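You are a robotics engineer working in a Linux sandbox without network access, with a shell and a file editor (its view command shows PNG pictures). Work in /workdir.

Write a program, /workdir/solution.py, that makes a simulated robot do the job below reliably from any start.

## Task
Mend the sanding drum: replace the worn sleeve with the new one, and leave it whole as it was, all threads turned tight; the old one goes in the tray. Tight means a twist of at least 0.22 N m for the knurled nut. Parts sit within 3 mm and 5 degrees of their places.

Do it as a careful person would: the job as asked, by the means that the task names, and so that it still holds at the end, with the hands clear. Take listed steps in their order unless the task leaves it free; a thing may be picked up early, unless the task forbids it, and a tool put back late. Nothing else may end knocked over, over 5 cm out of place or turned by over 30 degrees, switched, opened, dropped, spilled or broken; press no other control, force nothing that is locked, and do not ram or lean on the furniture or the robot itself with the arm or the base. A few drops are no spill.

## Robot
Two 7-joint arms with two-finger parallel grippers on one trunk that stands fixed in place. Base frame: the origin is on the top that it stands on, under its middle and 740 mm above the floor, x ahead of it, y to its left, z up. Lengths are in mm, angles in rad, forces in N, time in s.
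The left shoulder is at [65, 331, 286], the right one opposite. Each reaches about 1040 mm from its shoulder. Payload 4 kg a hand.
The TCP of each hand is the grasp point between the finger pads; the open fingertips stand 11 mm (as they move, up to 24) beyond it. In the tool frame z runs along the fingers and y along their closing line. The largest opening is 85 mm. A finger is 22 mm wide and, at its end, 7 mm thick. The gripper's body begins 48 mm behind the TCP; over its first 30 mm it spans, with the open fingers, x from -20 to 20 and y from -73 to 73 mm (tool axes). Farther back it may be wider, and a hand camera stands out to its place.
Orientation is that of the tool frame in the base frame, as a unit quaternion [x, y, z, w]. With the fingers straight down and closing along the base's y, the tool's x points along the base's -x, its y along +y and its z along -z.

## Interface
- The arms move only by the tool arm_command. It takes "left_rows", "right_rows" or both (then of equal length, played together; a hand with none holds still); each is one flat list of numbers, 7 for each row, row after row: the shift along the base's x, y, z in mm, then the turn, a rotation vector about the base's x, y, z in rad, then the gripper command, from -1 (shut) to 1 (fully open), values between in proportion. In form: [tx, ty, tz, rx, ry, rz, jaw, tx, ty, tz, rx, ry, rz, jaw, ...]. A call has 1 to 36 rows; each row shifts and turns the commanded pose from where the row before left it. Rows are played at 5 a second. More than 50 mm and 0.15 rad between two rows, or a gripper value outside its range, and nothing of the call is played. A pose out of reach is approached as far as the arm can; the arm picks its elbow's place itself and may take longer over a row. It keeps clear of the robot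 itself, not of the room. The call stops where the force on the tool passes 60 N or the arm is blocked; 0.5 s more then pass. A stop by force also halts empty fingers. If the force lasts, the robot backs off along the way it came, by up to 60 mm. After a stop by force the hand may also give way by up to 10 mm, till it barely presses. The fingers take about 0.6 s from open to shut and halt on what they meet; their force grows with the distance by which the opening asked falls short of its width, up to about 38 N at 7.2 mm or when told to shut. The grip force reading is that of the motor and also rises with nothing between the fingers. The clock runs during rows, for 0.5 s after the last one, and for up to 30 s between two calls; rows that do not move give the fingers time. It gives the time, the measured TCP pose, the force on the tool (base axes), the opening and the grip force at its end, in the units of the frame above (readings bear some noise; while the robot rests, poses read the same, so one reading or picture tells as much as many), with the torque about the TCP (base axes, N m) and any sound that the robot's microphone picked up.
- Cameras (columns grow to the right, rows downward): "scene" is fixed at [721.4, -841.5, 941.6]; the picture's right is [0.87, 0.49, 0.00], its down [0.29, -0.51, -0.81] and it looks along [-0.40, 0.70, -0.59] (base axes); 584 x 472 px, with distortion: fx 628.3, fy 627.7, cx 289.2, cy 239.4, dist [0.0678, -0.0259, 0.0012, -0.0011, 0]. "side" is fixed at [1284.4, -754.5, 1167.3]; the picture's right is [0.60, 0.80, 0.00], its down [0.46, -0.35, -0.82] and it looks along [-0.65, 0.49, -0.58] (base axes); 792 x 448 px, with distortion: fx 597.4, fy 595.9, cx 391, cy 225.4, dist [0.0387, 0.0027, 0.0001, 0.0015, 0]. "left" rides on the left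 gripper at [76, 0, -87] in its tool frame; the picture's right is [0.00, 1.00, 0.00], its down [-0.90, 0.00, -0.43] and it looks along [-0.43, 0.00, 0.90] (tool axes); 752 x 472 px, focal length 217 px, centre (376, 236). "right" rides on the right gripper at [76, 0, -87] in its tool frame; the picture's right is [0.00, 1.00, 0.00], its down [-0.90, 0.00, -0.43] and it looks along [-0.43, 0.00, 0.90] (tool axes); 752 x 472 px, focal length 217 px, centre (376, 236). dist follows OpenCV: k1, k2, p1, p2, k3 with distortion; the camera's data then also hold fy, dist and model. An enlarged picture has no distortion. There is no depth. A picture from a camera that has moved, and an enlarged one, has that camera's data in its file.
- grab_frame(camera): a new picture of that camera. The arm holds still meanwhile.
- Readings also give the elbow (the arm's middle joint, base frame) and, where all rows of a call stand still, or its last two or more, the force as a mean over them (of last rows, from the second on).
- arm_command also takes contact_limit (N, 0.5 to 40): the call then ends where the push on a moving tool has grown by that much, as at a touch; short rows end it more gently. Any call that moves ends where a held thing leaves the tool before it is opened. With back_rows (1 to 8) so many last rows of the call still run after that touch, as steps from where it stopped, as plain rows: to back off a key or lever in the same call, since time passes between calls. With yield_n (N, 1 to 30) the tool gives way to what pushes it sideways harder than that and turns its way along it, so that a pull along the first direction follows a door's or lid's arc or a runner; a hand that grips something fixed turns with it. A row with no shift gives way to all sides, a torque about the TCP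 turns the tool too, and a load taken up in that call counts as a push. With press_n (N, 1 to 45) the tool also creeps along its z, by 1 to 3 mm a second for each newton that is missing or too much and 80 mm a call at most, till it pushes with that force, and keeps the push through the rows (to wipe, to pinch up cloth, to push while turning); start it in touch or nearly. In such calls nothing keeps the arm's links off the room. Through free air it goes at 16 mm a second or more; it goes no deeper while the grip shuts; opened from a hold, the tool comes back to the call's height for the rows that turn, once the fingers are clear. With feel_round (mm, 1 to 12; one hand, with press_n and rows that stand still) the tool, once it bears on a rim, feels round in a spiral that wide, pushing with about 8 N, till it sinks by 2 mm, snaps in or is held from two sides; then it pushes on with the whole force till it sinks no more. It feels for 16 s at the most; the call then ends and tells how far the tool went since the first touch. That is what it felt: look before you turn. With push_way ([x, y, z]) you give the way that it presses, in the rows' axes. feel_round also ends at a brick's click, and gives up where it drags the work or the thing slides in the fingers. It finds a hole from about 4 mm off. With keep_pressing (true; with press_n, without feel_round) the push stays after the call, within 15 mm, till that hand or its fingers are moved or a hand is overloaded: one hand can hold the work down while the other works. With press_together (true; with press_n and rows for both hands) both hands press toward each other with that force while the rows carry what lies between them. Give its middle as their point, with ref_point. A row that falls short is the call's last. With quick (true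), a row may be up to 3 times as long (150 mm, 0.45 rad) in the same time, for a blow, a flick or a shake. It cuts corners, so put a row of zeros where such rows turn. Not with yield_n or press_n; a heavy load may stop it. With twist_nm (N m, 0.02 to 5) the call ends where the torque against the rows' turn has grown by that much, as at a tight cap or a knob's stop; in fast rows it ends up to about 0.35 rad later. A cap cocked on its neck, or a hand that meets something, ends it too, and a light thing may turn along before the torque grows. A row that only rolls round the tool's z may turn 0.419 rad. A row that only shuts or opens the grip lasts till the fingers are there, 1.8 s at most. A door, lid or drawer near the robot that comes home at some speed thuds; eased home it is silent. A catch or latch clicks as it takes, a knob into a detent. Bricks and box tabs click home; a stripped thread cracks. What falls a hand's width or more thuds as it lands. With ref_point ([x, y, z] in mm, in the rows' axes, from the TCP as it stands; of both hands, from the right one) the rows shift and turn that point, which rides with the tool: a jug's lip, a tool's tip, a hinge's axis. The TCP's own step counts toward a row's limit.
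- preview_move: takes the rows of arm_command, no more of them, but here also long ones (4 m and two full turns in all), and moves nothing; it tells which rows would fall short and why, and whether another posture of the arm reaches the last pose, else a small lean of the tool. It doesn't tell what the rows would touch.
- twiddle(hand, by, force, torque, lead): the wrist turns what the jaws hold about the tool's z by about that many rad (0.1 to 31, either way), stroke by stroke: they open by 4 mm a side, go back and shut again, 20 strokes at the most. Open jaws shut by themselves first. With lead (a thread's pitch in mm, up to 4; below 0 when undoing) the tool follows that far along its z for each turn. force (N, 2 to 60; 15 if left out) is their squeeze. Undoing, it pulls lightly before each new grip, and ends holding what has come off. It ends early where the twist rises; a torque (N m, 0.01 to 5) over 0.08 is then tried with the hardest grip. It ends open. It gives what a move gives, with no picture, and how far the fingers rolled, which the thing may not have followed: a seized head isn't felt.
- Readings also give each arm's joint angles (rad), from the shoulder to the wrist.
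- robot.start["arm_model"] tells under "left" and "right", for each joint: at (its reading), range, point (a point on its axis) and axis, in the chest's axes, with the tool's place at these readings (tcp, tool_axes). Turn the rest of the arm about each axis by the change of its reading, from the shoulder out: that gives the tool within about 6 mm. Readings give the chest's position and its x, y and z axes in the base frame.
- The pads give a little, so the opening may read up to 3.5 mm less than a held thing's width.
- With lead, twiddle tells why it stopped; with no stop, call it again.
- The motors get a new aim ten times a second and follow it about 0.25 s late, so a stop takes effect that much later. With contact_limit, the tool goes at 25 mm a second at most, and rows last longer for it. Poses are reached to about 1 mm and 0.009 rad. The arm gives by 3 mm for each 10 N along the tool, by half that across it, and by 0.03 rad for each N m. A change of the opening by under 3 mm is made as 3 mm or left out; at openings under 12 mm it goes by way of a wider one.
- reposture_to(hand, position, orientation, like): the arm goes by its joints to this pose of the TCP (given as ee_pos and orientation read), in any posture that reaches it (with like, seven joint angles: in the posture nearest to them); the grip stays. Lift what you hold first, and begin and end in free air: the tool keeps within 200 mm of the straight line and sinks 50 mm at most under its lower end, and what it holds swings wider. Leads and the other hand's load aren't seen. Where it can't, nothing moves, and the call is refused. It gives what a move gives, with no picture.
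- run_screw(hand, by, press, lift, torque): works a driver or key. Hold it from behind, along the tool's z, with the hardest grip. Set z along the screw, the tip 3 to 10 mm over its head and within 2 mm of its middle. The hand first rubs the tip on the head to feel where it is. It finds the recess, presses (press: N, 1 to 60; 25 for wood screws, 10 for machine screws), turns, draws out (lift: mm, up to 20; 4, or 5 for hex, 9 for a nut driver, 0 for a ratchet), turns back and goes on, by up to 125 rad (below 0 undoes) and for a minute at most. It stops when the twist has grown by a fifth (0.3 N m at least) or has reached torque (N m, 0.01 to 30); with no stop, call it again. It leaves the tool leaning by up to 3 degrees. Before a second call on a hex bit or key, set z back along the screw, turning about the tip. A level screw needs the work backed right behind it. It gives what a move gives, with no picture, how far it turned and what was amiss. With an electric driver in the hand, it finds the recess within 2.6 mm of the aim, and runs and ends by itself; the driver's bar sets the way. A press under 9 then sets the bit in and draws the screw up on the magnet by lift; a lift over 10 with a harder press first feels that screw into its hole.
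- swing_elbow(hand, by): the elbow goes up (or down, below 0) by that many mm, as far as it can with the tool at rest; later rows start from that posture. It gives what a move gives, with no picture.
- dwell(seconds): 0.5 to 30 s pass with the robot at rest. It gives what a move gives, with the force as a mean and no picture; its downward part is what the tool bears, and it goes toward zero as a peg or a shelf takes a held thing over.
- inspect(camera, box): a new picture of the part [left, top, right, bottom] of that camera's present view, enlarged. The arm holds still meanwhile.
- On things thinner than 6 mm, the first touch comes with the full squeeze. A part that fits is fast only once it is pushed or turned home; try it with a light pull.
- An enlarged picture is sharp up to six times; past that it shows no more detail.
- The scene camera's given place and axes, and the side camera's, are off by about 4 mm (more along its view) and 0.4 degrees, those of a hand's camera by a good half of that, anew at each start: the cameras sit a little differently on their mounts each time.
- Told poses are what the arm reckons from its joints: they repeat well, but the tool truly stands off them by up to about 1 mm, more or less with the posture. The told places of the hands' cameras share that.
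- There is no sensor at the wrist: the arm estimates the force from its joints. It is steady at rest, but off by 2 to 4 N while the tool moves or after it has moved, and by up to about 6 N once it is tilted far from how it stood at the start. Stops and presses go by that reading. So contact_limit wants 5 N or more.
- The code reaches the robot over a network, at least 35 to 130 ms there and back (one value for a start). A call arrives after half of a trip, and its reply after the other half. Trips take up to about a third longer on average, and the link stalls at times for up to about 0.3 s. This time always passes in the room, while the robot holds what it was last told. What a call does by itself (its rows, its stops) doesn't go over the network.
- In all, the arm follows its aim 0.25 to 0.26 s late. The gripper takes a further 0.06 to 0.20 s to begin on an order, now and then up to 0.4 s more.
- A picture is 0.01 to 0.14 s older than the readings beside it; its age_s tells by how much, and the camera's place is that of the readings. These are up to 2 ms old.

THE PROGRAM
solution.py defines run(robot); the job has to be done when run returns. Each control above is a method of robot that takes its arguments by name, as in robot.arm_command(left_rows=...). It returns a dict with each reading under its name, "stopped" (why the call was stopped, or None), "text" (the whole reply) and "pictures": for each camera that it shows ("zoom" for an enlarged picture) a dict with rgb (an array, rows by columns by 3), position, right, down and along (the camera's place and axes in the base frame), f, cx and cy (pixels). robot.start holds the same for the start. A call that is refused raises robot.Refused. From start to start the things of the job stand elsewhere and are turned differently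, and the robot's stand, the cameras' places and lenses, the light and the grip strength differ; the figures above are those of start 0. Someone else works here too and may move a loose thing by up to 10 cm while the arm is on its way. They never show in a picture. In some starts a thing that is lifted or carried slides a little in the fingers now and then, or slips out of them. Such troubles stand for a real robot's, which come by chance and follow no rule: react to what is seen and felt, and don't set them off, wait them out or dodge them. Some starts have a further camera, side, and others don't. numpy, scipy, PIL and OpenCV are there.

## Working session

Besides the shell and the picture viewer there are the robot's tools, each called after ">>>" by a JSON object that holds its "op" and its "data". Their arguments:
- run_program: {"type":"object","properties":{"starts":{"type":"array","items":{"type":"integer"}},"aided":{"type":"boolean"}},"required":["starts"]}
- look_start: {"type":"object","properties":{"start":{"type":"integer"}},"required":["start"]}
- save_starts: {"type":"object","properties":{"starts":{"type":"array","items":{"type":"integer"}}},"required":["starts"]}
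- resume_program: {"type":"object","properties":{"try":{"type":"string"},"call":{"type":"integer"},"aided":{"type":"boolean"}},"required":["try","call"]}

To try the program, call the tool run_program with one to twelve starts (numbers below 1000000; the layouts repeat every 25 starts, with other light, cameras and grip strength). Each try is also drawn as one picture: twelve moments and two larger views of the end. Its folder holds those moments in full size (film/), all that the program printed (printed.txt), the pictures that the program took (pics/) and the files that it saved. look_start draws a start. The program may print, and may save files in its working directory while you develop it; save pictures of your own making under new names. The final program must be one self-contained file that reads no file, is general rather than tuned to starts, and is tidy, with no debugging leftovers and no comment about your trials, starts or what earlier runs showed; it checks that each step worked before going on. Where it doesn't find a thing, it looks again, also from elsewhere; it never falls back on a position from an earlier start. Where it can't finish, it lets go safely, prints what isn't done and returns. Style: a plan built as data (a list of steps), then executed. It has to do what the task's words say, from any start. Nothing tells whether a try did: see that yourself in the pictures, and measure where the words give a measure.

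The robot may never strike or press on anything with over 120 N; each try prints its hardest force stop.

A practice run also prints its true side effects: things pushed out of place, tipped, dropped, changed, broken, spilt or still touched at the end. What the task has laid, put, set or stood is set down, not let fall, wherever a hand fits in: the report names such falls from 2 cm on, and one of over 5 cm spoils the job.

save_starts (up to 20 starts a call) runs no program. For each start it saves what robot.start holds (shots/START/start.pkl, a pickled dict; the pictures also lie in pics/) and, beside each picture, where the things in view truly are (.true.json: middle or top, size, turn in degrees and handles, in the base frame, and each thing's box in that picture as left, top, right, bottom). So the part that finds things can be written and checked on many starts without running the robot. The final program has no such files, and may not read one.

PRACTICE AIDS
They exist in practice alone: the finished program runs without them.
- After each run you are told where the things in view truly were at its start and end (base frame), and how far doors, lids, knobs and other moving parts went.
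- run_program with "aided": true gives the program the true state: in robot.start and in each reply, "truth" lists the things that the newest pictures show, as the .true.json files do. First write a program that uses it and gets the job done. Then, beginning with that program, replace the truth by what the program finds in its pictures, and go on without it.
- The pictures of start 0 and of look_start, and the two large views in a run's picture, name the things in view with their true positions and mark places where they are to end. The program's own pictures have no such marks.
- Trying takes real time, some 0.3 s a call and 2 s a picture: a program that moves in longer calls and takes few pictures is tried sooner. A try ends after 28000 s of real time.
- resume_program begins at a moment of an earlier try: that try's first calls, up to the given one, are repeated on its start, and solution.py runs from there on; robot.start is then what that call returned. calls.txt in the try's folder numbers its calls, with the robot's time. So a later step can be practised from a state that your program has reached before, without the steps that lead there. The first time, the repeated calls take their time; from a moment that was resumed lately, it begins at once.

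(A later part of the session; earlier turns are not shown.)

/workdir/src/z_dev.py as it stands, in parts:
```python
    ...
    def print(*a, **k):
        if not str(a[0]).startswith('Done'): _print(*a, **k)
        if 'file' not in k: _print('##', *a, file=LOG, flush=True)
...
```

>>> {"op": "run_program", "data": {"starts": [1000,1001,1002,1003,1004,1005,1006,1007,1008,1009,1010,1011]}}

```text
start 1000: the program ran to its end; ended at 460 s after 262 calls; force stops 0; side effects: none; picture: runs/050_start1000/film.png
truly, at the start (base frame, mm): new sleeve middle [172.0, 237.0, 37.0], turned 87.0 degrees; guide ring middle [150.0, 80.0, 139.0], turned 90.0 degrees; knurled nut middle [150.0, 80.0, 153.0], turned 90.0 degrees; worn sleeve middle [150.0, 80.0, 95.0], turned 90.0 degrees; tray top [140.0, -190.0, 4.0], turned 90.0 degrees
truly, at the end (base frame, mm): new sleeve middle [150.0, 80.0, 95.0], turned 72.0 degrees; guide ring middle [150.0, 80.0, 139.0], turned 78.0 degrees; knurled nut middle [150.0, 80.0, 153.0], turned 22.0 degrees; worn sleeve middle [140.0, -188.0, 41.0], turned 120.0 degrees; tray top [140.0, -190.0, 4.0], turned 90.0 degrees; tray middle [140.0, -190.0, 20.0], turned 90.0 degrees
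Done: find the drum, the new sleeve and the tray.
Done: measure the drum.
Done: undo the nut.
Done: set the nut aside.
Done: set the ring aside.
Done: put the worn sleeve in the tray.
Done: see that the core has stayed on the shaft.
Done: fit the new sleeve.
Done: put the ring back.
Done: put the nut back.
Done: tighten the nut.
Done: check the tray and clear the hand away.

start 1001: the program ran to its end; ended at 424 s after 248 calls; force stops 0; side effects: none; picture: runs/050_start1001/film.png
truly, at the start (base frame, mm): new sleeve middle [225.0, 420.0, 37.0], turned -23.0 degrees; guide ring middle [150.0, 180.0, 139.0], turned 90.0 degrees; knurled nut middle [150.0, 180.0, 153.0], turned 90.0 degrees; worn sleeve middle [150.0, 180.0, 95.0], turned 90.0 degrees; tray top [140.0, -90.0, 4.0], turned 90.0 degrees; tray middle [140.0, -90.0, 20.0], turned 90.0 degrees
truly, at the end (base frame, mm): new sleeve middle [149.0, 180.0, 95.0], turned 56.0 degrees; guide ring middle [150.0, 180.0, 139.0], turned 90.0 degrees; knurled nut middle [150.0, 180.0, 153.0], turned -178.0 degrees; worn sleeve middle [143.0, -87.0, 41.0], turned 119.0 degrees; tray top [140.0, -90.0, 4.0], turned 90.0 degrees; tray middle [140.0, -90.0, 20.0], turned 90.0 degrees
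Done: find the drum, the new sleeve and the tray.
Done: measure the drum.
Done: undo the nut.
Setback while trying to set the nut aside: the right hand lost its load.
Done: set the nut aside.
Done: set the ring aside.
Done: put the worn sleeve in the tray.
Done: see that the core has stayed on the shaft.
Done: fit the new sleeve.
Done: put the ring back.
Done: put the nut back.
Done: tighten the nut.
Done: check the tray and clear the hand away.

start 1002: the program ran to its end; ended at 432 s after 259 calls; force stops 0; side effects: none; picture: runs/050_start1002/film.png
truly, at the start (base frame, mm): new sleeve middle [236.0, 287.0, 37.0], turned -65.0 degrees; guide ring middle [150.0, 180.0, 139.0], turned 90.0 degrees; knurled nut middle [150.0, 180.0, 153.0], turned 90.0 degrees; worn sleeve middle [150.0, 180.0, 95.0], turned 90.0 degrees; tray top [140.0, -90.0, 4.0], turned 90.0 degrees
truly, at the end (base frame, mm): new sleeve middle [150.0, 180.0, 95.0], turned -65.0 degrees; guide ring middle [150.0, 180.0, 139.0], turned 79.0 degrees; knurled nut middle [150.0, 180.0, 153.0], turned 24.0 degrees; worn sleeve middle [137.0, -89.0, 41.0], turned 120.0 degrees; tray top [140.0, -90.0, 4.0], turned 90.0 degrees; tray middle [140.0, -90.0, 20.0], turned 90.0 degrees
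Done: find the drum, the new sleeve and the tray.
Done: measure the drum.
Done: undo the nut.
Done: set the nut aside.
Done: set the ring aside.
Done: put the worn sleeve in the tray.
Done: see that the core has stayed on the shaft.
Done: fit the new sleeve.
Done: put the ring back.
Done: put the nut back.
Done: tighten the nut.
Done: check the tray and clear the hand away.

start 1003: the program ran to its end; ended at 496 s after 299 calls; force stops 0; side effects: none; picture: runs/050_start1003/film.png
truly, at the start (base frame, mm): new sleeve middle [194.0, -428.0, 37.0], turned -174.0 degrees; guide ring middle [100.0, -130.0, 139.0], turned -90.0 degrees; knurled nut middle [100.0, -130.0, 153.0], turned -90.0 degrees; worn sleeve middle [100.0, -130.0, 95.0], turned -90.0 degrees; tray top [110.0, 140.0, 4.0], turned -90.0 degrees; leaflet middle [350.0, -245.0, 133.0], turned -87.0 degrees
truly, at the end (base frame, mm): new sleeve middle [99.0, -130.0, 95.0], turned -69.0 degrees; guide ring middle [100.0, -130.0, 139.0], turned -103.0 degrees; knurled nut middle [100.0, -130.0, 153.0], turned 118.0 degrees; worn sleeve middle [111.0, 139.0, 41.0], turned -120.0 degrees; tray top [110.0, 140.0, 4.0], turned -90.0 degrees; tray middle [110.0, 140.0, 20.0], turned -90.0 degrees; leaflet middle [350.0, -245.0, 133.0], turned -87.0 degrees
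Done: find the drum, the new sleeve and the tray.
Done: measure the drum.
Done: undo the nut.
Done: set the nut aside.
Done: set the ring aside.
Done: put the worn sleeve in the tray.
Done: see that the core has stayed on the shaft.
Done: fit the new sleeve.
Done: put the ring back.
Setback while trying to put the nut back: the nut is not where it was expected.
Done: put the nut back.
Done: tighten the nut.
Done: check the tray and clear the hand away.

start 1004: the program ran to its end; ended at 445 s after 258 calls; force stops 0; side effects: none; picture: runs/050_start1004/film.png
truly, at the start (base frame, mm): new sleeve middle [227.0, 336.0, 37.0], turned -130.0 degrees; guide ring middle [150.0, 180.0, 139.0], turned 90.0 degrees; knurled nut middle [150.0, 180.0, 153.0], turned 90.0 degrees; worn sleeve middle [150.0, 180.0, 95.0], turned 90.0 degrees; tray top [140.0, -90.0, 4.0], turned 90.0 degrees
truly, at the end (base frame, mm): new sleeve middle [150.0, 180.0, 95.0], turned -101.0 degrees; guide ring middle [150.0, 180.0, 139.0], turned 91.0 degrees; knurled nut middle [150.0, 180.0, 153.0], turned 21.0 degrees; worn sleeve middle [142.0, -90.0, 41.0], turned 120.0 degrees; tray top [140.0, -90.0, 4.0], turned 90.0 degrees; tray middle [140.0, -90.0, 20.0], turned 90.0 degrees
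Done: find the drum, the new sleeve and the tray.
Done: measure the drum.
Done: undo the nut.
Done: set the nut aside.
Done: set the ring aside.
Done: put the worn sleeve in the tray.
Done: see that the core has stayed on the shaft.
Done: fit the new sleeve.
Done: put the ring back.
Done: put the nut back.
Done: tighten the nut.
Done: check the tray and clear the hand away.

start 1005: the program ran to its end; ended at 438 s after 260 calls; force stops 0; side effects: none; picture: runs/050_start1005/film.png
truly, at the start (base frame, mm): new sleeve middle [17.0, 201.0, 37.0], turned 167.0 degrees; guide ring middle [100.0, 130.0, 139.0], turned 90.0 degrees; knurled nut middle [100.0, 130.0, 153.0], turned 90.0 degrees; worn sleeve middle [100.0, 130.0, 95.0], turned 90.0 degrees; tray top [90.0, -140.0, 4.0], turned 90.0 degrees
truly, at the end (base frame, mm): new sleeve middle [100.0, 130.0, 95.0], turned 168.0 degrees; guide ring middle [101.0, 130.0, 139.0], turned 97.0 degrees; knurled nut middle [100.0, 130.0, 153.0], turned 81.0 degrees; worn sleeve middle [88.0, -139.0, 41.0], turned 135.0 degrees; tray top [90.0, -140.0, 4.0], turned 90.0 degrees; tray middle [90.0, -140.0, 20.0], turned 90.0 degrees
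Done: find the drum, the new sleeve and the tray.
Done: measure the drum.
Done: undo the nut.
Done: set the nut aside.
Done: set the ring aside.
Done: put the worn sleeve in the tray.
Done: see that the core has stayed on the shaft.
Done: fit the new sleeve.
Done: put the ring back.
Setback while trying to put the nut back: the nut is not where it was expected.
Done: put the nut back.
Done: tighten the nut.
Done: check the tray and clear the hand away.

start 1006: the program ran to its end; ended at 448 s after 260 calls; force stops 0; side effects: none; picture: runs/050_start1006/film.png
truly, at the start (base frame, mm): new sleeve middle [167.0, 271.0, 37.0], turned -147.0 degrees; guide ring middle [100.0, 130.0, 139.0], turned 90.0 degrees; knurled nut middle [100.0, 130.0, 153.0], turned 90.0 degrees; worn sleeve middle [100.0, 130.0, 95.0], turned 90.0 degrees; tray top [90.0, -140.0, 4.0], turned 90.0 degrees
truly, at the end (base frame, mm): new sleeve middle [100.0, 131.0, 95.0], turned -146.0 degrees; guide ring middle [100.0, 130.0, 139.0], turned 172.0 degrees; knurled nut middle [100.0, 130.0, 153.0], turned -98.0 degrees; worn sleeve middle [90.0, -138.0, 41.0], turned 135.0 degrees; tray top [90.0, -140.0, 4.0], turned 90.0 degrees; tray middle [90.0, -140.0, 20.0], turned 90.0 degrees
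Done: find the drum, the new sleeve and the tray.
Done: measure the drum.
Done: undo the nut.
Done: set the nut aside.
Done: set the ring aside.
Done: put the worn sleeve in the tray.
Done: see that the core has stayed on the shaft.
Done: fit the new sleeve.
Done: put the ring back.
Done: put the nut back.
Done: tighten the nut.
Done: check the tray and clear the hand away.

start 1007: the program ran to its end; ended at 438 s after 261 calls; force stops 0; side effects: none; picture: runs/050_start1007/film.png
truly, at the start (base frame, mm): new sleeve middle [174.0, 213.0, 37.0], turned 0.0 degrees; guide ring middle [100.0, 80.0, 139.0], turned 90.0 degrees; knurled nut middle [100.0, 80.0, 153.0], turned 90.0 degrees; worn sleeve middle [100.0, 80.0, 95.0], turned 90.0 degrees; tray top [90.0, -190.0, 4.0], turned 90.0 degrees
truly, at the end (base frame, mm): new sleeve middle [100.0, 79.0, 95.0], turned 0.0 degrees; guide ring middle [100.0, 80.0, 139.0], turned 81.0 degrees; knurled nut middle [100.0, 80.0, 153.0], turned 38.0 degrees; worn sleeve middle [89.0, -194.0, 41.0], turned 120.0 degrees; tray top [90.0, -190.0, 4.0], turned 90.0 degrees; tray middle [90.0, -190.0, 20.0], turned 90.0 degrees
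Done: find the drum, the new sleeve and the tray.
Done: measure the drum.
Done: undo the nut.
Done: set the nut aside.
Done: set the ring aside.
Done: put the worn sleeve in the tray.
Done: see that the core has stayed on the shaft.
Done: fit the new sleeve.
Done: put the ring back.
Done: put the nut back.
Done: tighten the nut.
Done: check the tray and clear the hand away.

start 1008: the program ran to its end; ended at 418 s after 248 calls; force stops 0; side effects: none; picture: runs/050_start1008/film.png
truly, at the start (base frame, mm): new sleeve middle [73.0, 155.0, 37.0], turned -11.0 degrees; guide ring middle [150.0, 80.0, 139.0], turned 90.0 degrees; knurled nut middle [150.0, 80.0, 153.0], turned 90.0 degrees; worn sleeve middle [150.0, 80.0, 95.0], turned 90.0 degrees; tray top [140.0, -190.0, 4.0], turned 90.0 degrees
truly, at the end (base frame, mm): new sleeve middle [150.0, 79.0, 95.0], turned -11.0 degrees; guide ring middle [150.0, 80.0, 139.0], turned 83.0 degrees; knurled nut middle [150.0, 80.0, 153.0], turned 99.0 degrees; worn sleeve middle [139.0, -189.0, 41.0], turned 120.0 degrees; tray top [140.0, -190.0, 4.0], turned 90.0 degrees; tray middle [140.0, -190.0, 20.0], turned 90.0 degrees
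Done: find the drum, the new sleeve and the tray.
Done: measure the drum.
Done: undo the nut.
Done: set the nut aside.
Done: set the ring aside.
Done: put the worn sleeve in the tray.
Done: see that the core has stayed on the shaft.
Done: fit the new sleeve.
Done: put the ring back.
Done: put the nut back.
Done: tighten the nut.
Done: check the tray and clear the hand away.

start 1009: the program ran to its end; ended at 438 s after 249 calls; force stops 0; side effects: none; picture: runs/050_start1009/film.png
truly, at the start (base frame, mm): new sleeve middle [202.0, 336.0, 37.0], turned -33.0 degrees; guide ring middle [150.0, 180.0, 139.0], turned 90.0 degrees; knurled nut middle [150.0, 180.0, 153.0], turned 90.0 degrees; worn sleeve middle [150.0, 180.0, 95.0], turned 90.0 degrees; tray top [140.0, -90.0, 4.0], turned 90.0 degrees; tray middle [140.0, -90.0, 20.0], turned 90.0 degrees
truly, at the end (base frame, mm): new sleeve middle [150.0, 180.0, 95.0], turned -18.0 degrees; guide ring middle [150.0, 180.0, 139.0], turned 96.0 degrees; knurled nut middle [150.0, 180.0, 153.0], turned 21.0 degrees; worn sleeve middle [138.0, -85.0, 41.0], turned 60.0 degrees; tray top [140.0, -90.0, 4.0], turned 90.0 degrees; tray middle [140.0, -90.0, 20.0], turned 90.0 degrees
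Done: find the drum, the new sleeve and the tray.
Done: measure the drum.
Done: undo the nut.
Done: set the nut aside.
Done: set the ring aside.
Done: put the worn sleeve in the tray.
Done: see that the core has stayed on the shaft.
Done: fit the new sleeve.
Done: put the ring back.
Done: put the nut back.
Done: tighten the nut.
Done: check the tray and clear the hand away.

start 1010: the program ran to its end; ended at 501 s after 280 calls; force stops 0; side effects: none; picture: runs/050_start1010/film.png
truly, at the start (base frame, mm): new sleeve middle [189.0, -306.0, 37.0], turned -60.0 degrees; guide ring middle [100.0, -130.0, 139.0], turned -90.0 degrees; knurled nut middle [100.0, -130.0, 153.0], turned -90.0 degrees; worn sleeve middle [100.0, -130.0, 95.0], turned -90.0 degrees; tray top [110.0, 140.0, 4.0], turned -90.0 degrees; leaflet middle [351.0, -248.0, 133.0], turned -92.0 degrees
truly, at the end (base frame, mm): new sleeve middle [100.0, -130.0, 95.0], turned -135.0 degrees; guide ring middle [100.0, -130.0, 139.0], turned -84.0 degrees; knurled nut middle [100.0, -130.0, 153.0], turned -115.0 degrees; worn sleeve middle [107.0, 139.0, 41.0], turned -120.0 degrees; tray top [110.0, 140.0, 4.0], turned -90.0 degrees; tray middle [110.0, 140.0, 20.0], turned -90.0 degrees
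Done: find the drum, the new sleeve and the tray.
Done: measure the drum.
Done: undo the nut.
Done: set the nut aside.
Done: set the ring aside.
Done: put the worn sleeve in the tray.
Done: see that the core has stayed on the shaft.
Setback while trying to fit the new sleeve: the left hand lost its load.
Done: fit the new sleeve.
Done: put the ring back.
Done: put the nut back.
Done: tighten the nut.
Done: check the tray and clear the hand away.

start 1011: the program ran to its end; ended at 473 s after 282 calls; force stops 0; side effects: none; picture: runs/050_start1011/film.png
truly, at the start (base frame, mm): new sleeve middle [-2.0, 199.0, 37.0], turned -100.0 degrees; guide ring middle [150.0, 180.0, 139.0], turned 90.0 degrees; knurled nut middle [150.0, 180.0, 153.0], turned 90.0 degrees; worn sleeve middle [150.0, 180.0, 95.0], turned 90.0 degrees; tray top [140.0, -90.0, 4.0], turned 90.0 degrees
truly, at the end (base frame, mm): new sleeve middle [150.0, 180.0, 95.0], turned -40.0 degrees; guide ring middle [150.0, 180.0, 139.0], turned 26.0 degrees; knurled nut middle [150.0, 180.0, 153.0], turned 133.0 degrees; worn sleeve middle [142.0, -89.0, 41.0], turned 60.0 degrees; tray top [140.0, -90.0, 4.0], turned 90.0 degrees; tray middle [140.0, -90.0, 20.0], turned 90.0 degrees
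Done: find the drum, the new sleeve and the tray.
Done: measure the drum.
Done: undo the nut.
Done: set the nut aside.
Done: set the ring aside.
Done: put the worn sleeve in the tray.
Done: see that the core has stayed on the shaft.
Done: fit the new sleeve.
Setback while trying to put the ring back: the ring is not in the fingers.
Done: put the ring back.
Done: put the nut back.
Done: tighten the nut.
Done: check the tray and clear the hand away.
```

View /workdir/runs/050_start1010/film.png

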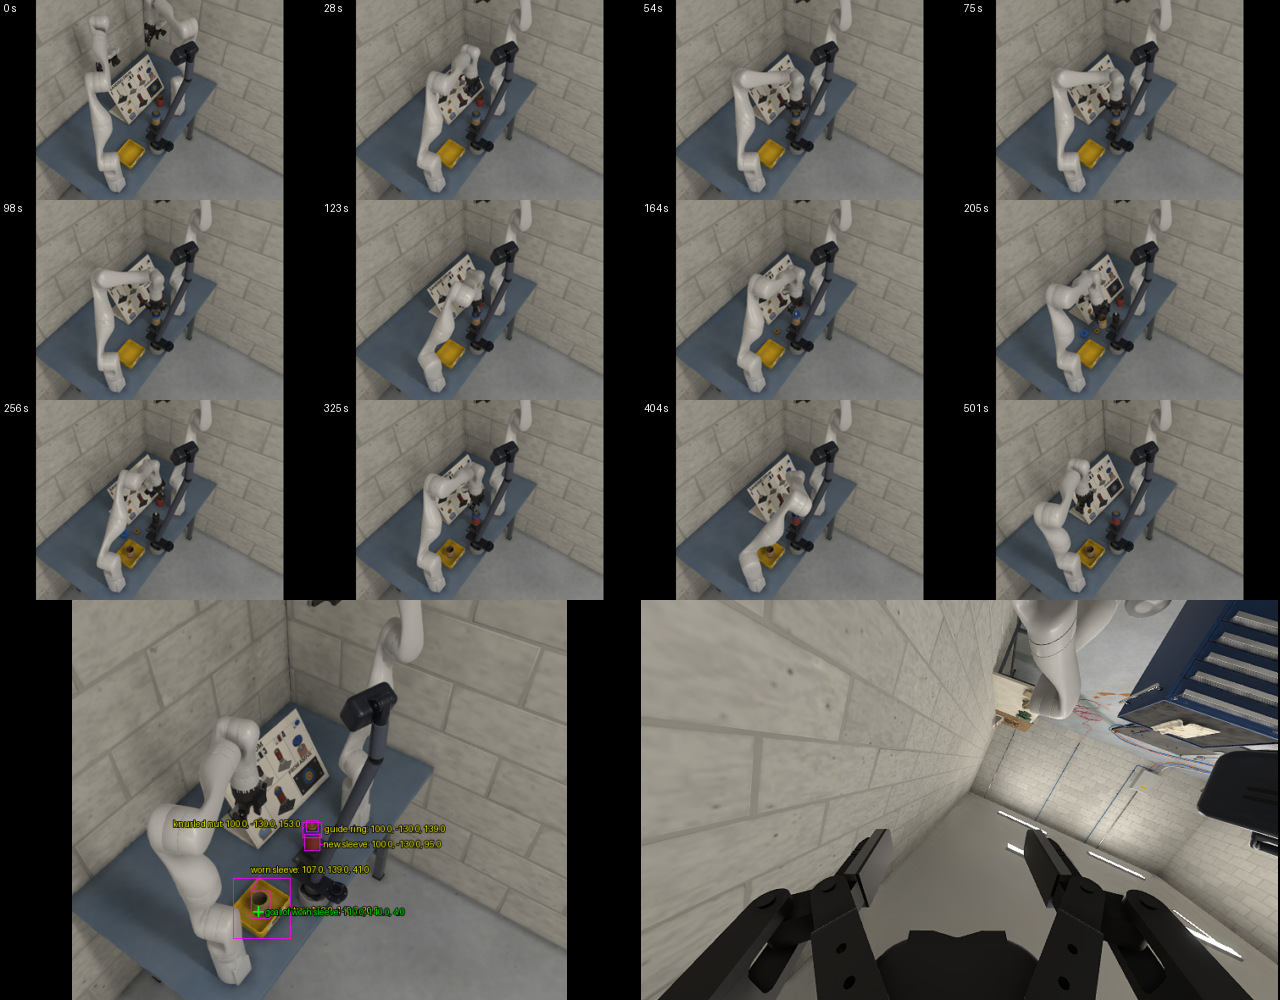

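View /workdir/runs/050_start1001/film.png

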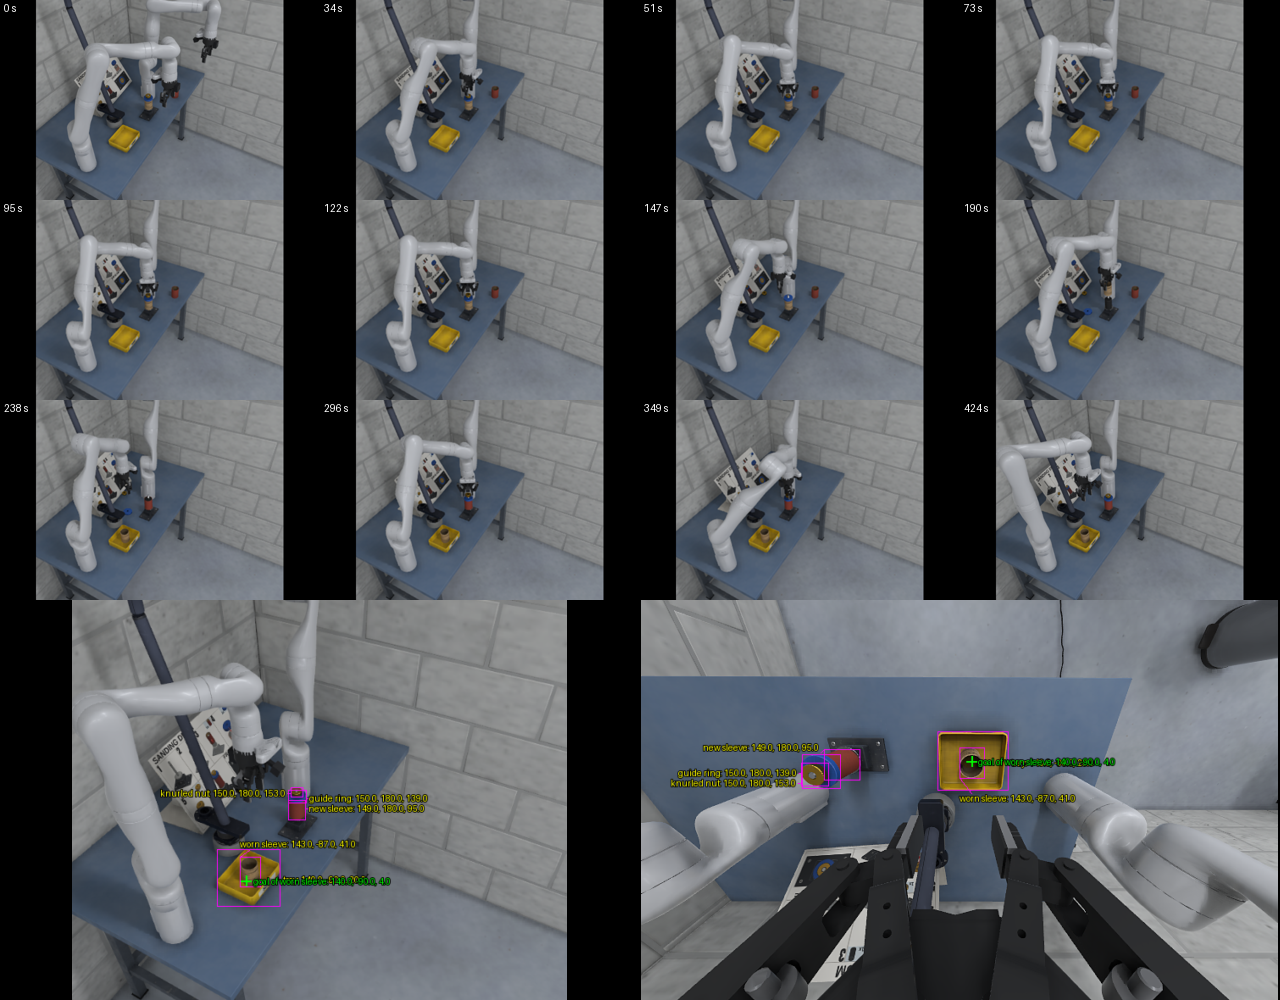

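```bash
cd /workdir && ls runs/050_start1001 runs/050_start1001/film && tail -n 30 runs/050_start1001/calls.txt | cut -c1-260
```

```text
runs/050_start1001:
calls.txt
film
film.png
pics
printed.txt
solution.py

runs/050_start1001/film:
00_0s.png
01_34s.png
02_51s.png
03_73s.png
04_95s.png
05_122s.png
06_147s.png
07_190s.png
08_238s.png
09_296s.png
10_349s.png
11_424s.png
219 356.8 s arm_command
220 359.7 s arm_command
221 362.5 s arm_command
222 365.1 s arm_command
223 367.9 s arm_command
224 370.6 s arm_command
225 373.2 s arm_command
226 375.7 s arm_command
227 378.5 s arm_command
228 381.7 s arm_command
229 384.5 s arm_command
230 387.2 s arm_command
231 387.3 s inspect
232 395.4 s twiddle
233 398.1 s arm_command
234 398.2 s inspect
235 410.3 s twiddle
236 411.5 s arm_command
237 411.6 s inspect
238 413.1 s arm_command
239 413.9 s arm_command
240 414.6 s arm_command
241 415.4 s arm_command
242 416.2 s arm_command
243 417.6 s arm_command
244 417.7 s preview_move
245 418.7 s arm_command
246 422.4 s reposture_to
247 424.2 s reposture_to
248 424.2 s grab_frame
```

>>> {"op": "run_program", "data": {"starts": [1012,1013,1014,1015,1016,1017,1018,1019,1020,1021,1022,1023]}}

```text
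start 1012: the program ran to its end; ended at 422 s after 248 calls; force stops 0; side effects: none; picture: runs/051_start1012/film.png
truly, at the start (base frame, mm): new sleeve middle [36.0, 191.0, 37.0], turned -145.0 degrees; guide ring middle [150.0, 80.0, 139.0], turned 90.0 degrees; knurled nut middle [150.0, 80.0, 153.0], turned 90.0 degrees; worn sleeve middle [150.0, 80.0, 95.0], turned 90.0 degrees; tray top [140.0, -190.0, 4.0], turned 90.0 degrees
truly, at the end (base frame, mm): new sleeve middle [149.0, 80.0, 95.0], turned -70.0 degrees; guide ring middle [150.0, 80.0, 139.0], turned 104.0 degrees; knurled nut middle [150.0, 80.0, 153.0], turned 86.0 degrees; worn sleeve middle [136.0, -192.0, 41.0], turned 119.0 degrees; tray top [140.0, -190.0, 4.0], turned 90.0 degrees; tray middle [140.0, -190.0, 20.0], turned 90.0 degrees; leaflet middle [-181.0, -6.0, 133.0], turned 97.0 degrees
Done: find the drum, the new sleeve and the tray.
Done: measure the drum.
Done: undo the nut.
Done: set the nut aside.
Done: set the ring aside.
Done: put the worn sleeve in the tray.
Done: see that the core has stayed on the shaft.
Done: fit the new sleeve.
Done: put the ring back.
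Done: put the nut back.
Done: tighten the nut.
Done: check the tray and clear the hand away.

start 1013: the program ran to its end; ended at 574 s after 313 calls; force stops 0; side effects: none; picture: runs/051_start1013/film.png
truly, at the start (base frame, mm): new sleeve middle [93.0, 91.0, 37.0], turned 18.0 degrees; guide ring middle [49.0, 191.0, 139.0], turned -135.0 degrees; knurled nut middle [49.0, 191.0, 153.0], turned -135.0 degrees; worn sleeve middle [49.0, 191.0, 95.0], turned -135.0 degrees; tray top [247.0, 375.0, 4.0], turned -135.0 degrees; leaflet middle [328.0, 43.0, 133.0], turned -135.0 degrees; tray middle [247.0, 375.0, 20.0], turned -135.0 degrees
truly, at the end (base frame, mm): new sleeve middle [50.0, 191.0, 95.0], turned -36.0 degrees; guide ring middle [50.0, 191.0, 139.0], turned 0.0 degrees; knurled nut middle [49.0, 191.0, 153.0], turned 53.0 degrees; worn sleeve middle [248.0, 373.0, 41.0], turned -75.0 degrees; tray top [247.0, 375.0, 4.0], turned -135.0 degrees; leaflet middle [328.0, 43.0, 133.0], turned -135.0 degrees; tray middle [247.0, 375.0, 20.0], turned -135.0 degrees
Done: find the drum, the new sleeve and the tray.
Done: measure the drum.
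Done: undo the nut.
Done: set the nut aside.
Done: set the ring aside.
Done: put the worn sleeve in the tray.
Done: see that the core has stayed on the shaft.
Done: fit the new sleeve.
Done: put the ring back.
Setback while trying to put the nut back: the right hand lost its load.
Done: put the nut back.
Done: tighten the nut.
Done: check the tray and clear the hand away.

start 1014: the program ran to its end; ended at 432 s after 253 calls; force stops 0; side effects: none; picture: runs/051_start1014/film.png
truly, at the start (base frame, mm): new sleeve middle [194.0, -181.0, 37.0], turned -123.0 degrees; guide ring middle [100.0, -130.0, 139.0], turned -90.0 degrees; knurled nut middle [100.0, -130.0, 153.0], turned -90.0 degrees; worn sleeve middle [100.0, -130.0, 95.0], turned -90.0 degrees; tray top [110.0, 140.0, 4.0], turned -90.0 degrees; leaflet middle [443.0, -236.0, 133.0], turned -98.0 degrees
truly, at the end (base frame, mm): new sleeve middle [100.0, -130.0, 95.0], turned -108.0 degrees; guide ring middle [100.0, -130.0, 139.0], turned -122.0 degrees; knurled nut middle [100.0, -130.0, 153.0], turned 18.0 degrees; worn sleeve middle [106.0, 141.0, 41.0], turned -135.0 degrees; tray top [110.0, 140.0, 4.0], turned -90.0 degrees; tray middle [110.0, 140.0, 20.0], turned -90.0 degrees
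Done: find the drum, the new sleeve and the tray.
Done: measure the drum.
Done: undo the nut.
Done: set the nut aside.
Done: set the ring aside.
Done: put the worn sleeve in the tray.
Done: see that the core has stayed on the shaft.
Done: fit the new sleeve.
Done: put the ring back.
Done: put the nut back.
Done: tighten the nut.
Done: check the tray and clear the hand away.

start 1015: the program ran to its end; ended at 531 s after 304 calls; force stops 0; side effects: none; picture: runs/051_start1015/film.png
truly, at the start (base frame, mm): new sleeve middle [133.0, 260.0, 37.0], turned 96.0 degrees; guide ring middle [100.0, 130.0, 139.0], turned 90.0 degrees; knurled nut middle [100.0, 130.0, 153.0], turned 90.0 degrees; worn sleeve middle [100.0, 130.0, 95.0], turned 90.0 degrees; tray top [90.0, -140.0, 4.0], turned 90.0 degrees; tray middle [90.0, -140.0, 20.0], turned 90.0 degrees
truly, at the end (base frame, mm): new sleeve middle [100.0, 130.0, 95.0], turned 125.0 degrees; guide ring middle [100.0, 130.0, 139.0], turned 89.0 degrees; knurled nut middle [100.0, 130.0, 153.0], turned 153.0 degrees; worn sleeve middle [88.0, -142.0, 41.0], turned 135.0 degrees; tray top [90.0, -140.0, 4.0], turned 90.0 degrees; tray middle [90.0, -140.0, 20.0], turned 90.0 degrees
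Done: find the drum, the new sleeve and the tray.
Done: measure the drum.
Done: undo the nut.
Setback while trying to set the nut aside: the right hand lost its load.
Done: set the nut aside.
Done: set the ring aside.
Done: put the worn sleeve in the tray.
Done: see that the core has stayed on the shaft.
Done: fit the new sleeve.
Done: put the ring back.
Setback while trying to put the nut back: the right hand lost its load.
Done: put the nut back.
Done: tighten the nut.
Done: check the tray and clear the hand away.

start 1016: the program ran to its end; ended at 434 s after 261 calls; force stops 0; side effects: none; picture: runs/051_start1016/film.png
truly, at the start (base frame, mm): new sleeve middle [241.0, 430.0, 37.0], turned -146.0 degrees; guide ring middle [150.0, 180.0, 139.0], turned 90.0 degrees; knurled nut middle [150.0, 180.0, 153.0], turned 90.0 degrees; worn sleeve middle [150.0, 180.0, 95.0], turned 90.0 degrees; tray top [140.0, -90.0, 4.0], turned 90.0 degrees
truly, at the end (base frame, mm): new sleeve middle [150.0, 180.0, 95.0], turned 139.0 degrees; guide ring middle [150.0, 180.0, 139.0], turned 74.0 degrees; knurled nut middle [150.0, 180.0, 153.0], turned 24.0 degrees; worn sleeve middle [143.0, -91.0, 41.0], turned 65.0 degrees; tray top [140.0, -90.0, 4.0], turned 90.0 degrees; tray middle [140.0, -90.0, 20.0], turned 90.0 degrees
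Done: find the drum, the new sleeve and the tray.
Done: measure the drum.
Done: undo the nut.
Done: set the nut aside.
Done: set the ring aside.
Done: put the worn sleeve in the tray.
Done: see that the core has stayed on the shaft.
Done: fit the new sleeve.
Done: put the ring back.
Done: put the nut back.
Done: tighten the nut.
Done: check the tray and clear the hand away.

start 1017: the program ran to its end; ended at 419 s after 240 calls; force stops 0; side effects: none; picture: runs/051_start1017/film.png
truly, at the start (base frame, mm): new sleeve middle [42.0, 176.0, 37.0], turned 106.0 degrees; guide ring middle [150.0, 130.0, 139.0], turned 90.0 degrees; knurled nut middle [150.0, 130.0, 153.0], turned 90.0 degrees; worn sleeve middle [150.0, 130.0, 95.0], turned 90.0 degrees; tray top [140.0, -140.0, 4.0], turned 90.0 degrees; tray middle [140.0, -140.0, 20.0], turned 90.0 degrees
truly, at the end (base frame, mm): new sleeve middle [150.0, 129.0, 95.0], turned 91.0 degrees; guide ring middle [150.0, 130.0, 139.0], turned 78.0 degrees; knurled nut middle [150.0, 130.0, 153.0], turned 72.0 degrees; worn sleeve middle [142.0, -141.0, 41.0], turned 120.0 degrees; tray top [140.0, -140.0, 4.0], turned 90.0 degrees; tray middle [140.0, -140.0, 20.0], turned 90.0 degrees
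Done: find the drum, the new sleeve and the tray.
Done: measure the drum.
Done: undo the nut.
Done: set the nut aside.
Done: set the ring aside.
Done: put the worn sleeve in the tray.
Done: see that the core has stayed on the shaft.
Done: fit the new sleeve.
Done: put the ring back.
Done: put the nut back.
Done: tighten the nut.
Done: check the tray and clear the hand away.

start 1018: the program ran to its end; ended at 453 s after 260 calls; force stops 0; side effects: none; picture: runs/051_start1018/film.png
truly, at the start (base frame, mm): new sleeve middle [153.0, 216.0, 37.0], turned -148.0 degrees; guide ring middle [150.0, 80.0, 139.0], turned 90.0 degrees; knurled nut middle [150.0, 80.0, 153.0], turned 90.0 degrees; worn sleeve middle [150.0, 80.0, 95.0], turned 90.0 degrees; tray top [140.0, -190.0, 4.0], turned 90.0 degrees
truly, at the end (base frame, mm): new sleeve middle [150.0, 80.0, 95.0], turned -147.0 degrees; guide ring middle [150.0, 80.0, 139.0], turned 84.0 degrees; knurled nut middle [150.0, 80.0, 153.0], turned 128.0 degrees; worn sleeve middle [138.0, -187.0, 41.0], turned 120.0 degrees; tray top [140.0, -190.0, 4.0], turned 90.0 degrees; tray middle [140.0, -190.0, 20.0], turned 90.0 degrees
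Done: find the drum, the new sleeve and the tray.
Done: measure the drum.
Done: undo the nut.
Done: set the nut aside.
Done: set the ring aside.
Done: put the worn sleeve in the tray.
Done: see that the core has stayed on the shaft.
Done: fit the new sleeve.
Done: put the ring back.
Done: put the nut back.
Done: tighten the nut.
Done: check the tray and clear the hand away.

start 1019: the program ran to its end; ended at 448 s after 250 calls; force stops 0; side effects: none; picture: runs/051_start1019/film.png
truly, at the start (base frame, mm): new sleeve middle [254.0, 352.0, 37.0], turned -21.0 degrees; guide ring middle [150.0, 180.0, 139.0], turned 90.0 degrees; knurled nut middle [150.0, 180.0, 153.0], turned 90.0 degrees; worn sleeve middle [150.0, 180.0, 95.0], turned 90.0 degrees; tray top [140.0, -90.0, 4.0], turned 90.0 degrees; tray middle [140.0, -90.0, 20.0], turned 90.0 degrees
truly, at the end (base frame, mm): new sleeve middle [150.0, 181.0, 95.0], turned -53.0 degrees; guide ring middle [150.0, 180.0, 139.0], turned 79.0 degrees; knurled nut middle [150.0, 180.0, 153.0], turned 21.0 degrees; worn sleeve middle [139.0, -88.0, 41.0], turned 60.0 degrees; tray top [140.0, -90.0, 4.0], turned 90.0 degrees; tray middle [140.0, -90.0, 20.0], turned 90.0 degrees
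Done: find the drum, the new sleeve and the tray.
Done: measure the drum.
Done: undo the nut.
Done: set the nut aside.
Done: set the ring aside.
Done: put the worn sleeve in the tray.
Done: see that the core has stayed on the shaft.
Done: fit the new sleeve.
Done: put the ring back.
Done: put the nut back.
Done: tighten the nut.
Done: check the tray and clear the hand away.

start 1020: the program ran to its end; ended at 456 s after 262 calls; force stops 0; side effects: none; picture: runs/051_start1020/film.png
truly, at the start (base frame, mm): new sleeve middle [192.0, -307.0, 37.0], turned -57.0 degrees; guide ring middle [100.0, -130.0, 139.0], turned -90.0 degrees; knurled nut middle [100.0, -130.0, 153.0], turned -90.0 degrees; worn sleeve middle [100.0, -130.0, 95.0], turned -90.0 degrees; tray top [110.0, 140.0, 4.0], turned -90.0 degrees; leaflet middle [429.0, -247.0, 133.0], turned -109.0 degrees
truly, at the end (base frame, mm): new sleeve middle [100.0, -129.0, 95.0], turned -72.0 degrees; guide ring middle [100.0, -130.0, 139.0], turned -94.0 degrees; knurled nut middle [100.0, -130.0, 153.0], turned -85.0 degrees; worn sleeve middle [111.0, 148.0, 41.0], turned -135.0 degrees; tray top [110.0, 140.0, 4.0], turned -90.0 degrees; tray middle [110.0, 140.0, 20.0], turned -90.0 degrees
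Done: find the drum, the new sleeve and the tray.
Done: measure the drum.
Done: undo the nut.
Done: set the nut aside.
Done: set the ring aside.
Done: put the worn sleeve in the tray.
Done: see that the core has stayed on the shaft.
Done: fit the new sleeve.
Done: put the ring back.
Done: put the nut back.
Done: tighten the nut.
Done: check the tray and clear the hand away.

start 1021: the program ran to its end; ended at 440 s after 267 calls; force stops 0; side effects: none; picture: runs/051_start1021/film.png
truly, at the start (base frame, mm): new sleeve middle [192.0, 346.0, 37.0], turned -20.0 degrees; guide ring middle [150.0, 180.0, 139.0], turned 90.0 degrees; knurled nut middle [150.0, 180.0, 153.0], turned 90.0 degrees; worn sleeve middle [150.0, 180.0, 95.0], turned 90.0 degrees; tray top [140.0, -90.0, 4.0], turned 90.0 degrees
truly, at the end (base frame, mm): new sleeve middle [150.0, 180.0, 95.0], turned 11.0 degrees; guide ring middle [150.0, 180.0, 139.0], turned 87.0 degrees; knurled nut middle [150.0, 180.0, 153.0], turned 29.0 degrees; worn sleeve middle [139.0, -89.0, 41.0], turned 60.0 degrees; tray top [140.0, -90.0, 4.0], turned 90.0 degrees; tray middle [140.0, -90.0, 20.0], turned 90.0 degrees
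Done: find the drum, the new sleeve and the tray.
Done: measure the drum.
Done: undo the nut.
Done: set the nut aside.
Done: set the ring aside.
Done: put the worn sleeve in the tray.
Done: see that the core has stayed on the shaft.
Done: fit the new sleeve.
Done: put the ring back.
Done: put the nut back.
Done: tighten the nut.
Done: check the tray and clear the hand away.

start 1022: the program ran to its end; ended at 455 s after 264 calls; force stops 0; side effects: none; picture: runs/051_start1022/film.png
truly, at the start (base frame, mm): new sleeve middle [183.0, 301.0, 37.0], turned -15.0 degrees; guide ring middle [100.0, 130.0, 139.0], turned 90.0 degrees; knurled nut middle [100.0, 130.0, 153.0], turned 90.0 degrees; worn sleeve middle [100.0, 130.0, 95.0], turned 90.0 degrees; tray top [90.0, -140.0, 4.0], turned 90.0 degrees
truly, at the end (base frame, mm): new sleeve middle [99.0, 131.0, 95.0], turned -14.0 degrees; guide ring middle [100.0, 130.0, 139.0], turned -98.0 degrees; knurled nut middle [100.0, 130.0, 153.0], turned 143.0 degrees; worn sleeve middle [93.0, -138.0, 41.0], turned 135.0 degrees; tray top [90.0, -140.0, 4.0], turned 90.0 degrees; tray middle [90.0, -140.0, 20.0], turned 90.0 degrees
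Done: find the drum, the new sleeve and the tray.
Done: measure the drum.
Done: undo the nut.
Done: set the nut aside.
Done: set the ring aside.
Done: put the worn sleeve in the tray.
Done: see that the core has stayed on the shaft.
Done: fit the new sleeve.
Done: put the ring back.
Done: put the nut back.
Done: tighten the nut.
Done: check the tray and clear the hand away.

start 1023: the program ran to its end; ended at 425 s after 239 calls; force stops 0; side effects: none; picture: runs/051_start1023/film.png
truly, at the start (base frame, mm): new sleeve middle [155.0, 30.0, 37.0], turned 105.0 degrees; guide ring middle [100.0, 130.0, 139.0], turned 90.0 degrees; knurled nut middle [100.0, 130.0, 153.0], turned 90.0 degrees; worn sleeve middle [100.0, 130.0, 95.0], turned 90.0 degrees; tray top [90.0, -140.0, 4.0], turned 90.0 degrees
truly, at the end (base frame, mm): new sleeve middle [100.0, 129.0, 95.0], turned 135.0 degrees; guide ring middle [100.0, 130.0, 139.0], turned 178.0 degrees; knurled nut middle [100.0, 130.0, 153.0], turned 38.0 degrees; worn sleeve middle [91.0, -139.0, 41.0], turned 135.0 degrees; tray top [90.0, -140.0, 4.0], turned 90.0 degrees; tray middle [90.0, -140.0, 20.0], turned 90.0 degrees
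Done: find the drum, the new sleeve and the tray.
Done: measure the drum.
Done: undo the nut.
Done: set the nut aside.
Done: set the ring aside.
Done: put the worn sleeve in the tray.
Done: see that the core has stayed on the shaft.
Done: fit the new sleeve.
Done: put the ring back.
Done: put the nut back.
Done: tighten the nut.
Done: check the tray and clear the hand away.
```

```bash
cd /workdir && cp solution.py solution_final.py && md5sum solution.py runs/051_start1023/solution.py runs/050_start1000/solution.py && cat mont.py && ls runs/051_start1013/pics | tail -n 8 && files=""; for d in runs/050_start10* runs/051_start10*; do f=$(ls $d/pics/*zoom*.png | tail -n 1); files="$files $f"; done; python mont.py /workdir/final_nuts.png 6 250 $files; for r in 051_start1013 051_start1015 051_start1020 051_start1023; do echo $r; tail -n 16 runs/$r/calls.txt | tr '\n' ';'; echo; done
```

```text
4831bd22df66b5df794a6fe3acb6110f  solution.py
4831bd22df66b5df794a6fe3acb6110f  runs/051_start1023/solution.py
4831bd22df66b5df794a6fe3acb6110f  runs/050_start1000/solution.py
import sys,cv2,numpy as np
out=sys.argv[1]; cols=int(sys.argv[2]); W=int(sys.argv[3]); fs=sys.argv[4:]
H=int(W*0.66); ims=[]
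for f in fs:
    im=cv2.imread(f); k=min(W/im.shape[1],H/im.shape[0]); im=cv2.resize(im,None,fx=k,fy=k,interpolation=cv2.INTER_AREA if k<1 else cv2.INTER_CUBIC)[:H,:W]
    c=np.zeros((H,W,3),np.uint8); c[:im.shape[0],:im.shape[1]]=im
    cv2.putText(c,'/'.join(f.split('/')[-2:])[-34:-4],(4,16),0,0.5,(0,255,255),1); ims.append(c)
while len(ims)%cols: ims.append(ims[0]*0)
cv2.imwrite(out,np.vstack([np.hstack(ims[i:i+cols]) for i in range(0,len(ims),cols)]))
322_zoom.json
322_zoom.png
325_zoom.json
325_zoom.png
329_zoom.json
329_zoom.png
358_right.json
358_right.png
051_start1013
298 547.7 s arm_command;299 548.6 s arm_command;300 549.4 s arm_command;301 550.2 s arm_command;302 551.0 s arm_command;303 551.8 s arm_command;304 552.7 s arm_command;305 553.5 s arm_command;306 554.3 s arm_command;307 557.3 s arm_command;308 557.5 s preview_move;309 559.2 s arm_command;310 563.8 s reposture_to;311 568.5 s reposture_to;312 573.3 s reposture_to;313 573.5 s grab_frame;
051_start1015
289 513.7 s arm_command;290 514.5 s arm_command;291 515.2 s arm_command;292 516.0 s arm_command;293 516.8 s arm_command;294 517.6 s arm_command;295 518.5 s arm_command;296 519.3 s arm_command;297 520.1 s arm_command;298 520.9 s arm_command;299 523.4 s arm_command;300 523.4 s preview_move;301 524.4 s arm_command;302 529.4 s reposture_to;303 531.1 s reposture_to;304 531.2 s grab_frame;
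051_start1020
247 438.6 s arm_command;248 439.4 s arm_command;249 440.2 s arm_command;250 441.0 s arm_command;251 441.8 s arm_command;252 442.6 s arm_command;253 443.4 s arm_command;254 444.3 s arm_command;255 445.1 s arm_command;256 445.9 s arm_command;257 448.0 s arm_command;258 448.1 s preview_move;259 449.1 s arm_command;260 452.7 s reposture_to;261 455.5 s reposture_to;262 455.6 s grab_frame;
051_start1023
224 389.4 s inspect;225 397.5 s twiddle;226 399.9 s arm_command;227 400.0 s inspect;228 412.0 s twiddle;229 413.2 s arm_command;230 413.4 s inspect;231 414.6 s arm_command;232 415.4 s arm_command;233 416.3 s arm_command;234 417.7 s arm_command;235 417.8 s preview_move;236 418.8 s arm_command;237 423.5 s reposture_to;238 425.2 s reposture_to;239 425.3 s grab_frame;
```

View /workdir/final_nuts.png

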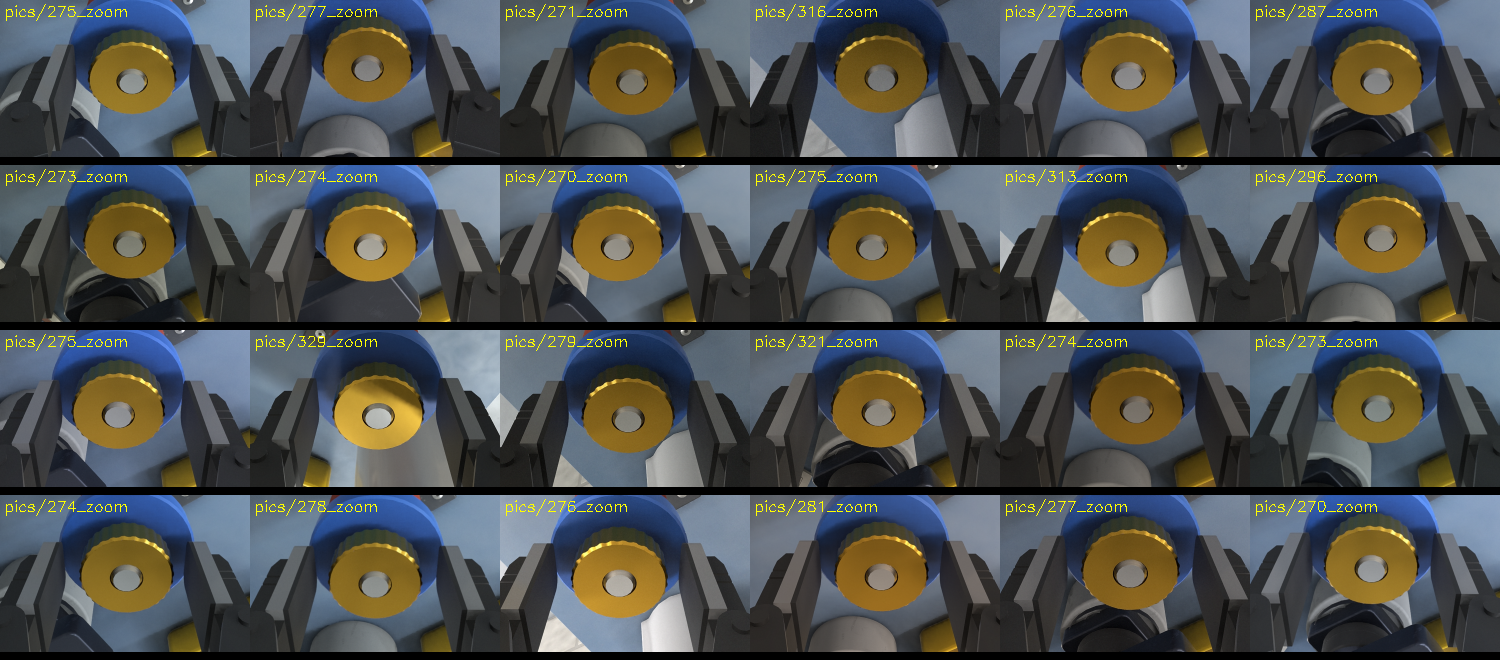

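```bash
cd /workdir && cat > solution.py <<'EOF'
import numpy as np
def run(robot):
    s = robot.start
    hand = min(("left", "right"), key=lambda h: s[f"{h}_ee_pos"][2])
    key = f"{hand}_rows"
    idle = robot.dwell(seconds=1.0)[f"{hand}_ft_torque"][2]
    r = robot.arm_command(**{key: [0, 0, 0, 0, 0, 0, -1]})
    print(hand, "at", r[f"{hand}_ee_pos"], "width", r[f"{hand}_width"], "idle", idle)
    out = []
    for k in range(14):
        r = robot.arm_command(**{key: [0, 0, 0, 0, 0, 0.02, -1]})
        out.append(round(idle - r[f"{hand}_ft_torque"][2], 2))
    print("twist against loosening", out)
EOF
```

```text
(no output)
```

>>> {"op": "resume_program", "data": {"try": "051_start1023", "call": 234}}

```text
start 1023: the program ran to its end; ended at 434 s after 16 calls; force stops 0; side effects: drum nut is still touched; picture: runs/052_start1023/film.png
truly, at the start (base frame, mm): new sleeve middle [155.0, 30.0, 37.0], turned 105.0 degrees; guide ring middle [100.0, 130.0, 139.0], turned 90.0 degrees; knurled nut middle [100.0, 130.0, 153.0], turned 90.0 degrees; worn sleeve middle [100.0, 130.0, 95.0], turned 90.0 degrees; tray top [90.0, -140.0, 4.0], turned 90.0 degrees
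truly, at the end (base frame, mm): new sleeve middle [100.0, 129.0, 95.0], turned 135.0 degrees; guide ring middle [100.0, 130.0, 139.0], turned 180.0 degrees; knurled nut middle [100.0, 130.0, 153.0], turned 52.0 degrees; worn sleeve middle [91.0, -139.0, 41.0], turned 135.0 degrees; tray top [90.0, -140.0, 4.0], turned 90.0 degrees; leaflet middle [-179.0, 210.0, 133.0], turned 83.0 degrees; tray middle [90.0, -140.0, 20.0], turned 90.0 degrees
right at [99.3, 128.6, 171.0] width 35.1 idle -0.02
twist against loosening [0.53, 0.6, 0.38, 0.51, 0.19, 0.17, 0.25, 0.31, 0.15, 0.19, 0.11, 0.1, 0.21, 0.11]
```

>>> {"op": "resume_program", "data": {"try": "051_start1020", "call": 257}}

```text
start 1020: the program ran to its end; ended at 463 s after 16 calls; force stops 0; side effects: drum nut is still touched; picture: runs/053_start1020/film.png
truly, at the start (base frame, mm): new sleeve middle [192.0, -307.0, 37.0], turned -57.0 degrees; guide ring middle [100.0, -130.0, 139.0], turned -90.0 degrees; knurled nut middle [100.0, -130.0, 153.0], turned -90.0 degrees; worn sleeve middle [100.0, -130.0, 95.0], turned -90.0 degrees; tray top [110.0, 140.0, 4.0], turned -90.0 degrees; leaflet middle [429.0, -247.0, 133.0], turned -109.0 degrees
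truly, at the end (base frame, mm): new sleeve middle [100.0, -129.0, 95.0], turned -72.0 degrees; guide ring middle [100.0, -130.0, 139.0], turned -93.0 degrees; knurled nut middle [100.0, -130.0, 153.0], turned -82.0 degrees; worn sleeve middle [111.0, 148.0, 41.0], turned -135.0 degrees; tray top [110.0, 140.0, 4.0], turned -90.0 degrees; tray middle [110.0, 140.0, 20.0], turned -90.0 degrees; leaflet middle [429.0, -247.0, 133.0], turned -109.0 degrees
left at [100.6, -129.1, 171.7] width 35.6 idle -0.26
twist against loosening [0.41, 0.5, 0.47, 0.45, 0.43, 0.33, 0.14, 0.16, 0.27, 0.21, 0.25, 0.12, 0.16, 0.14]
```

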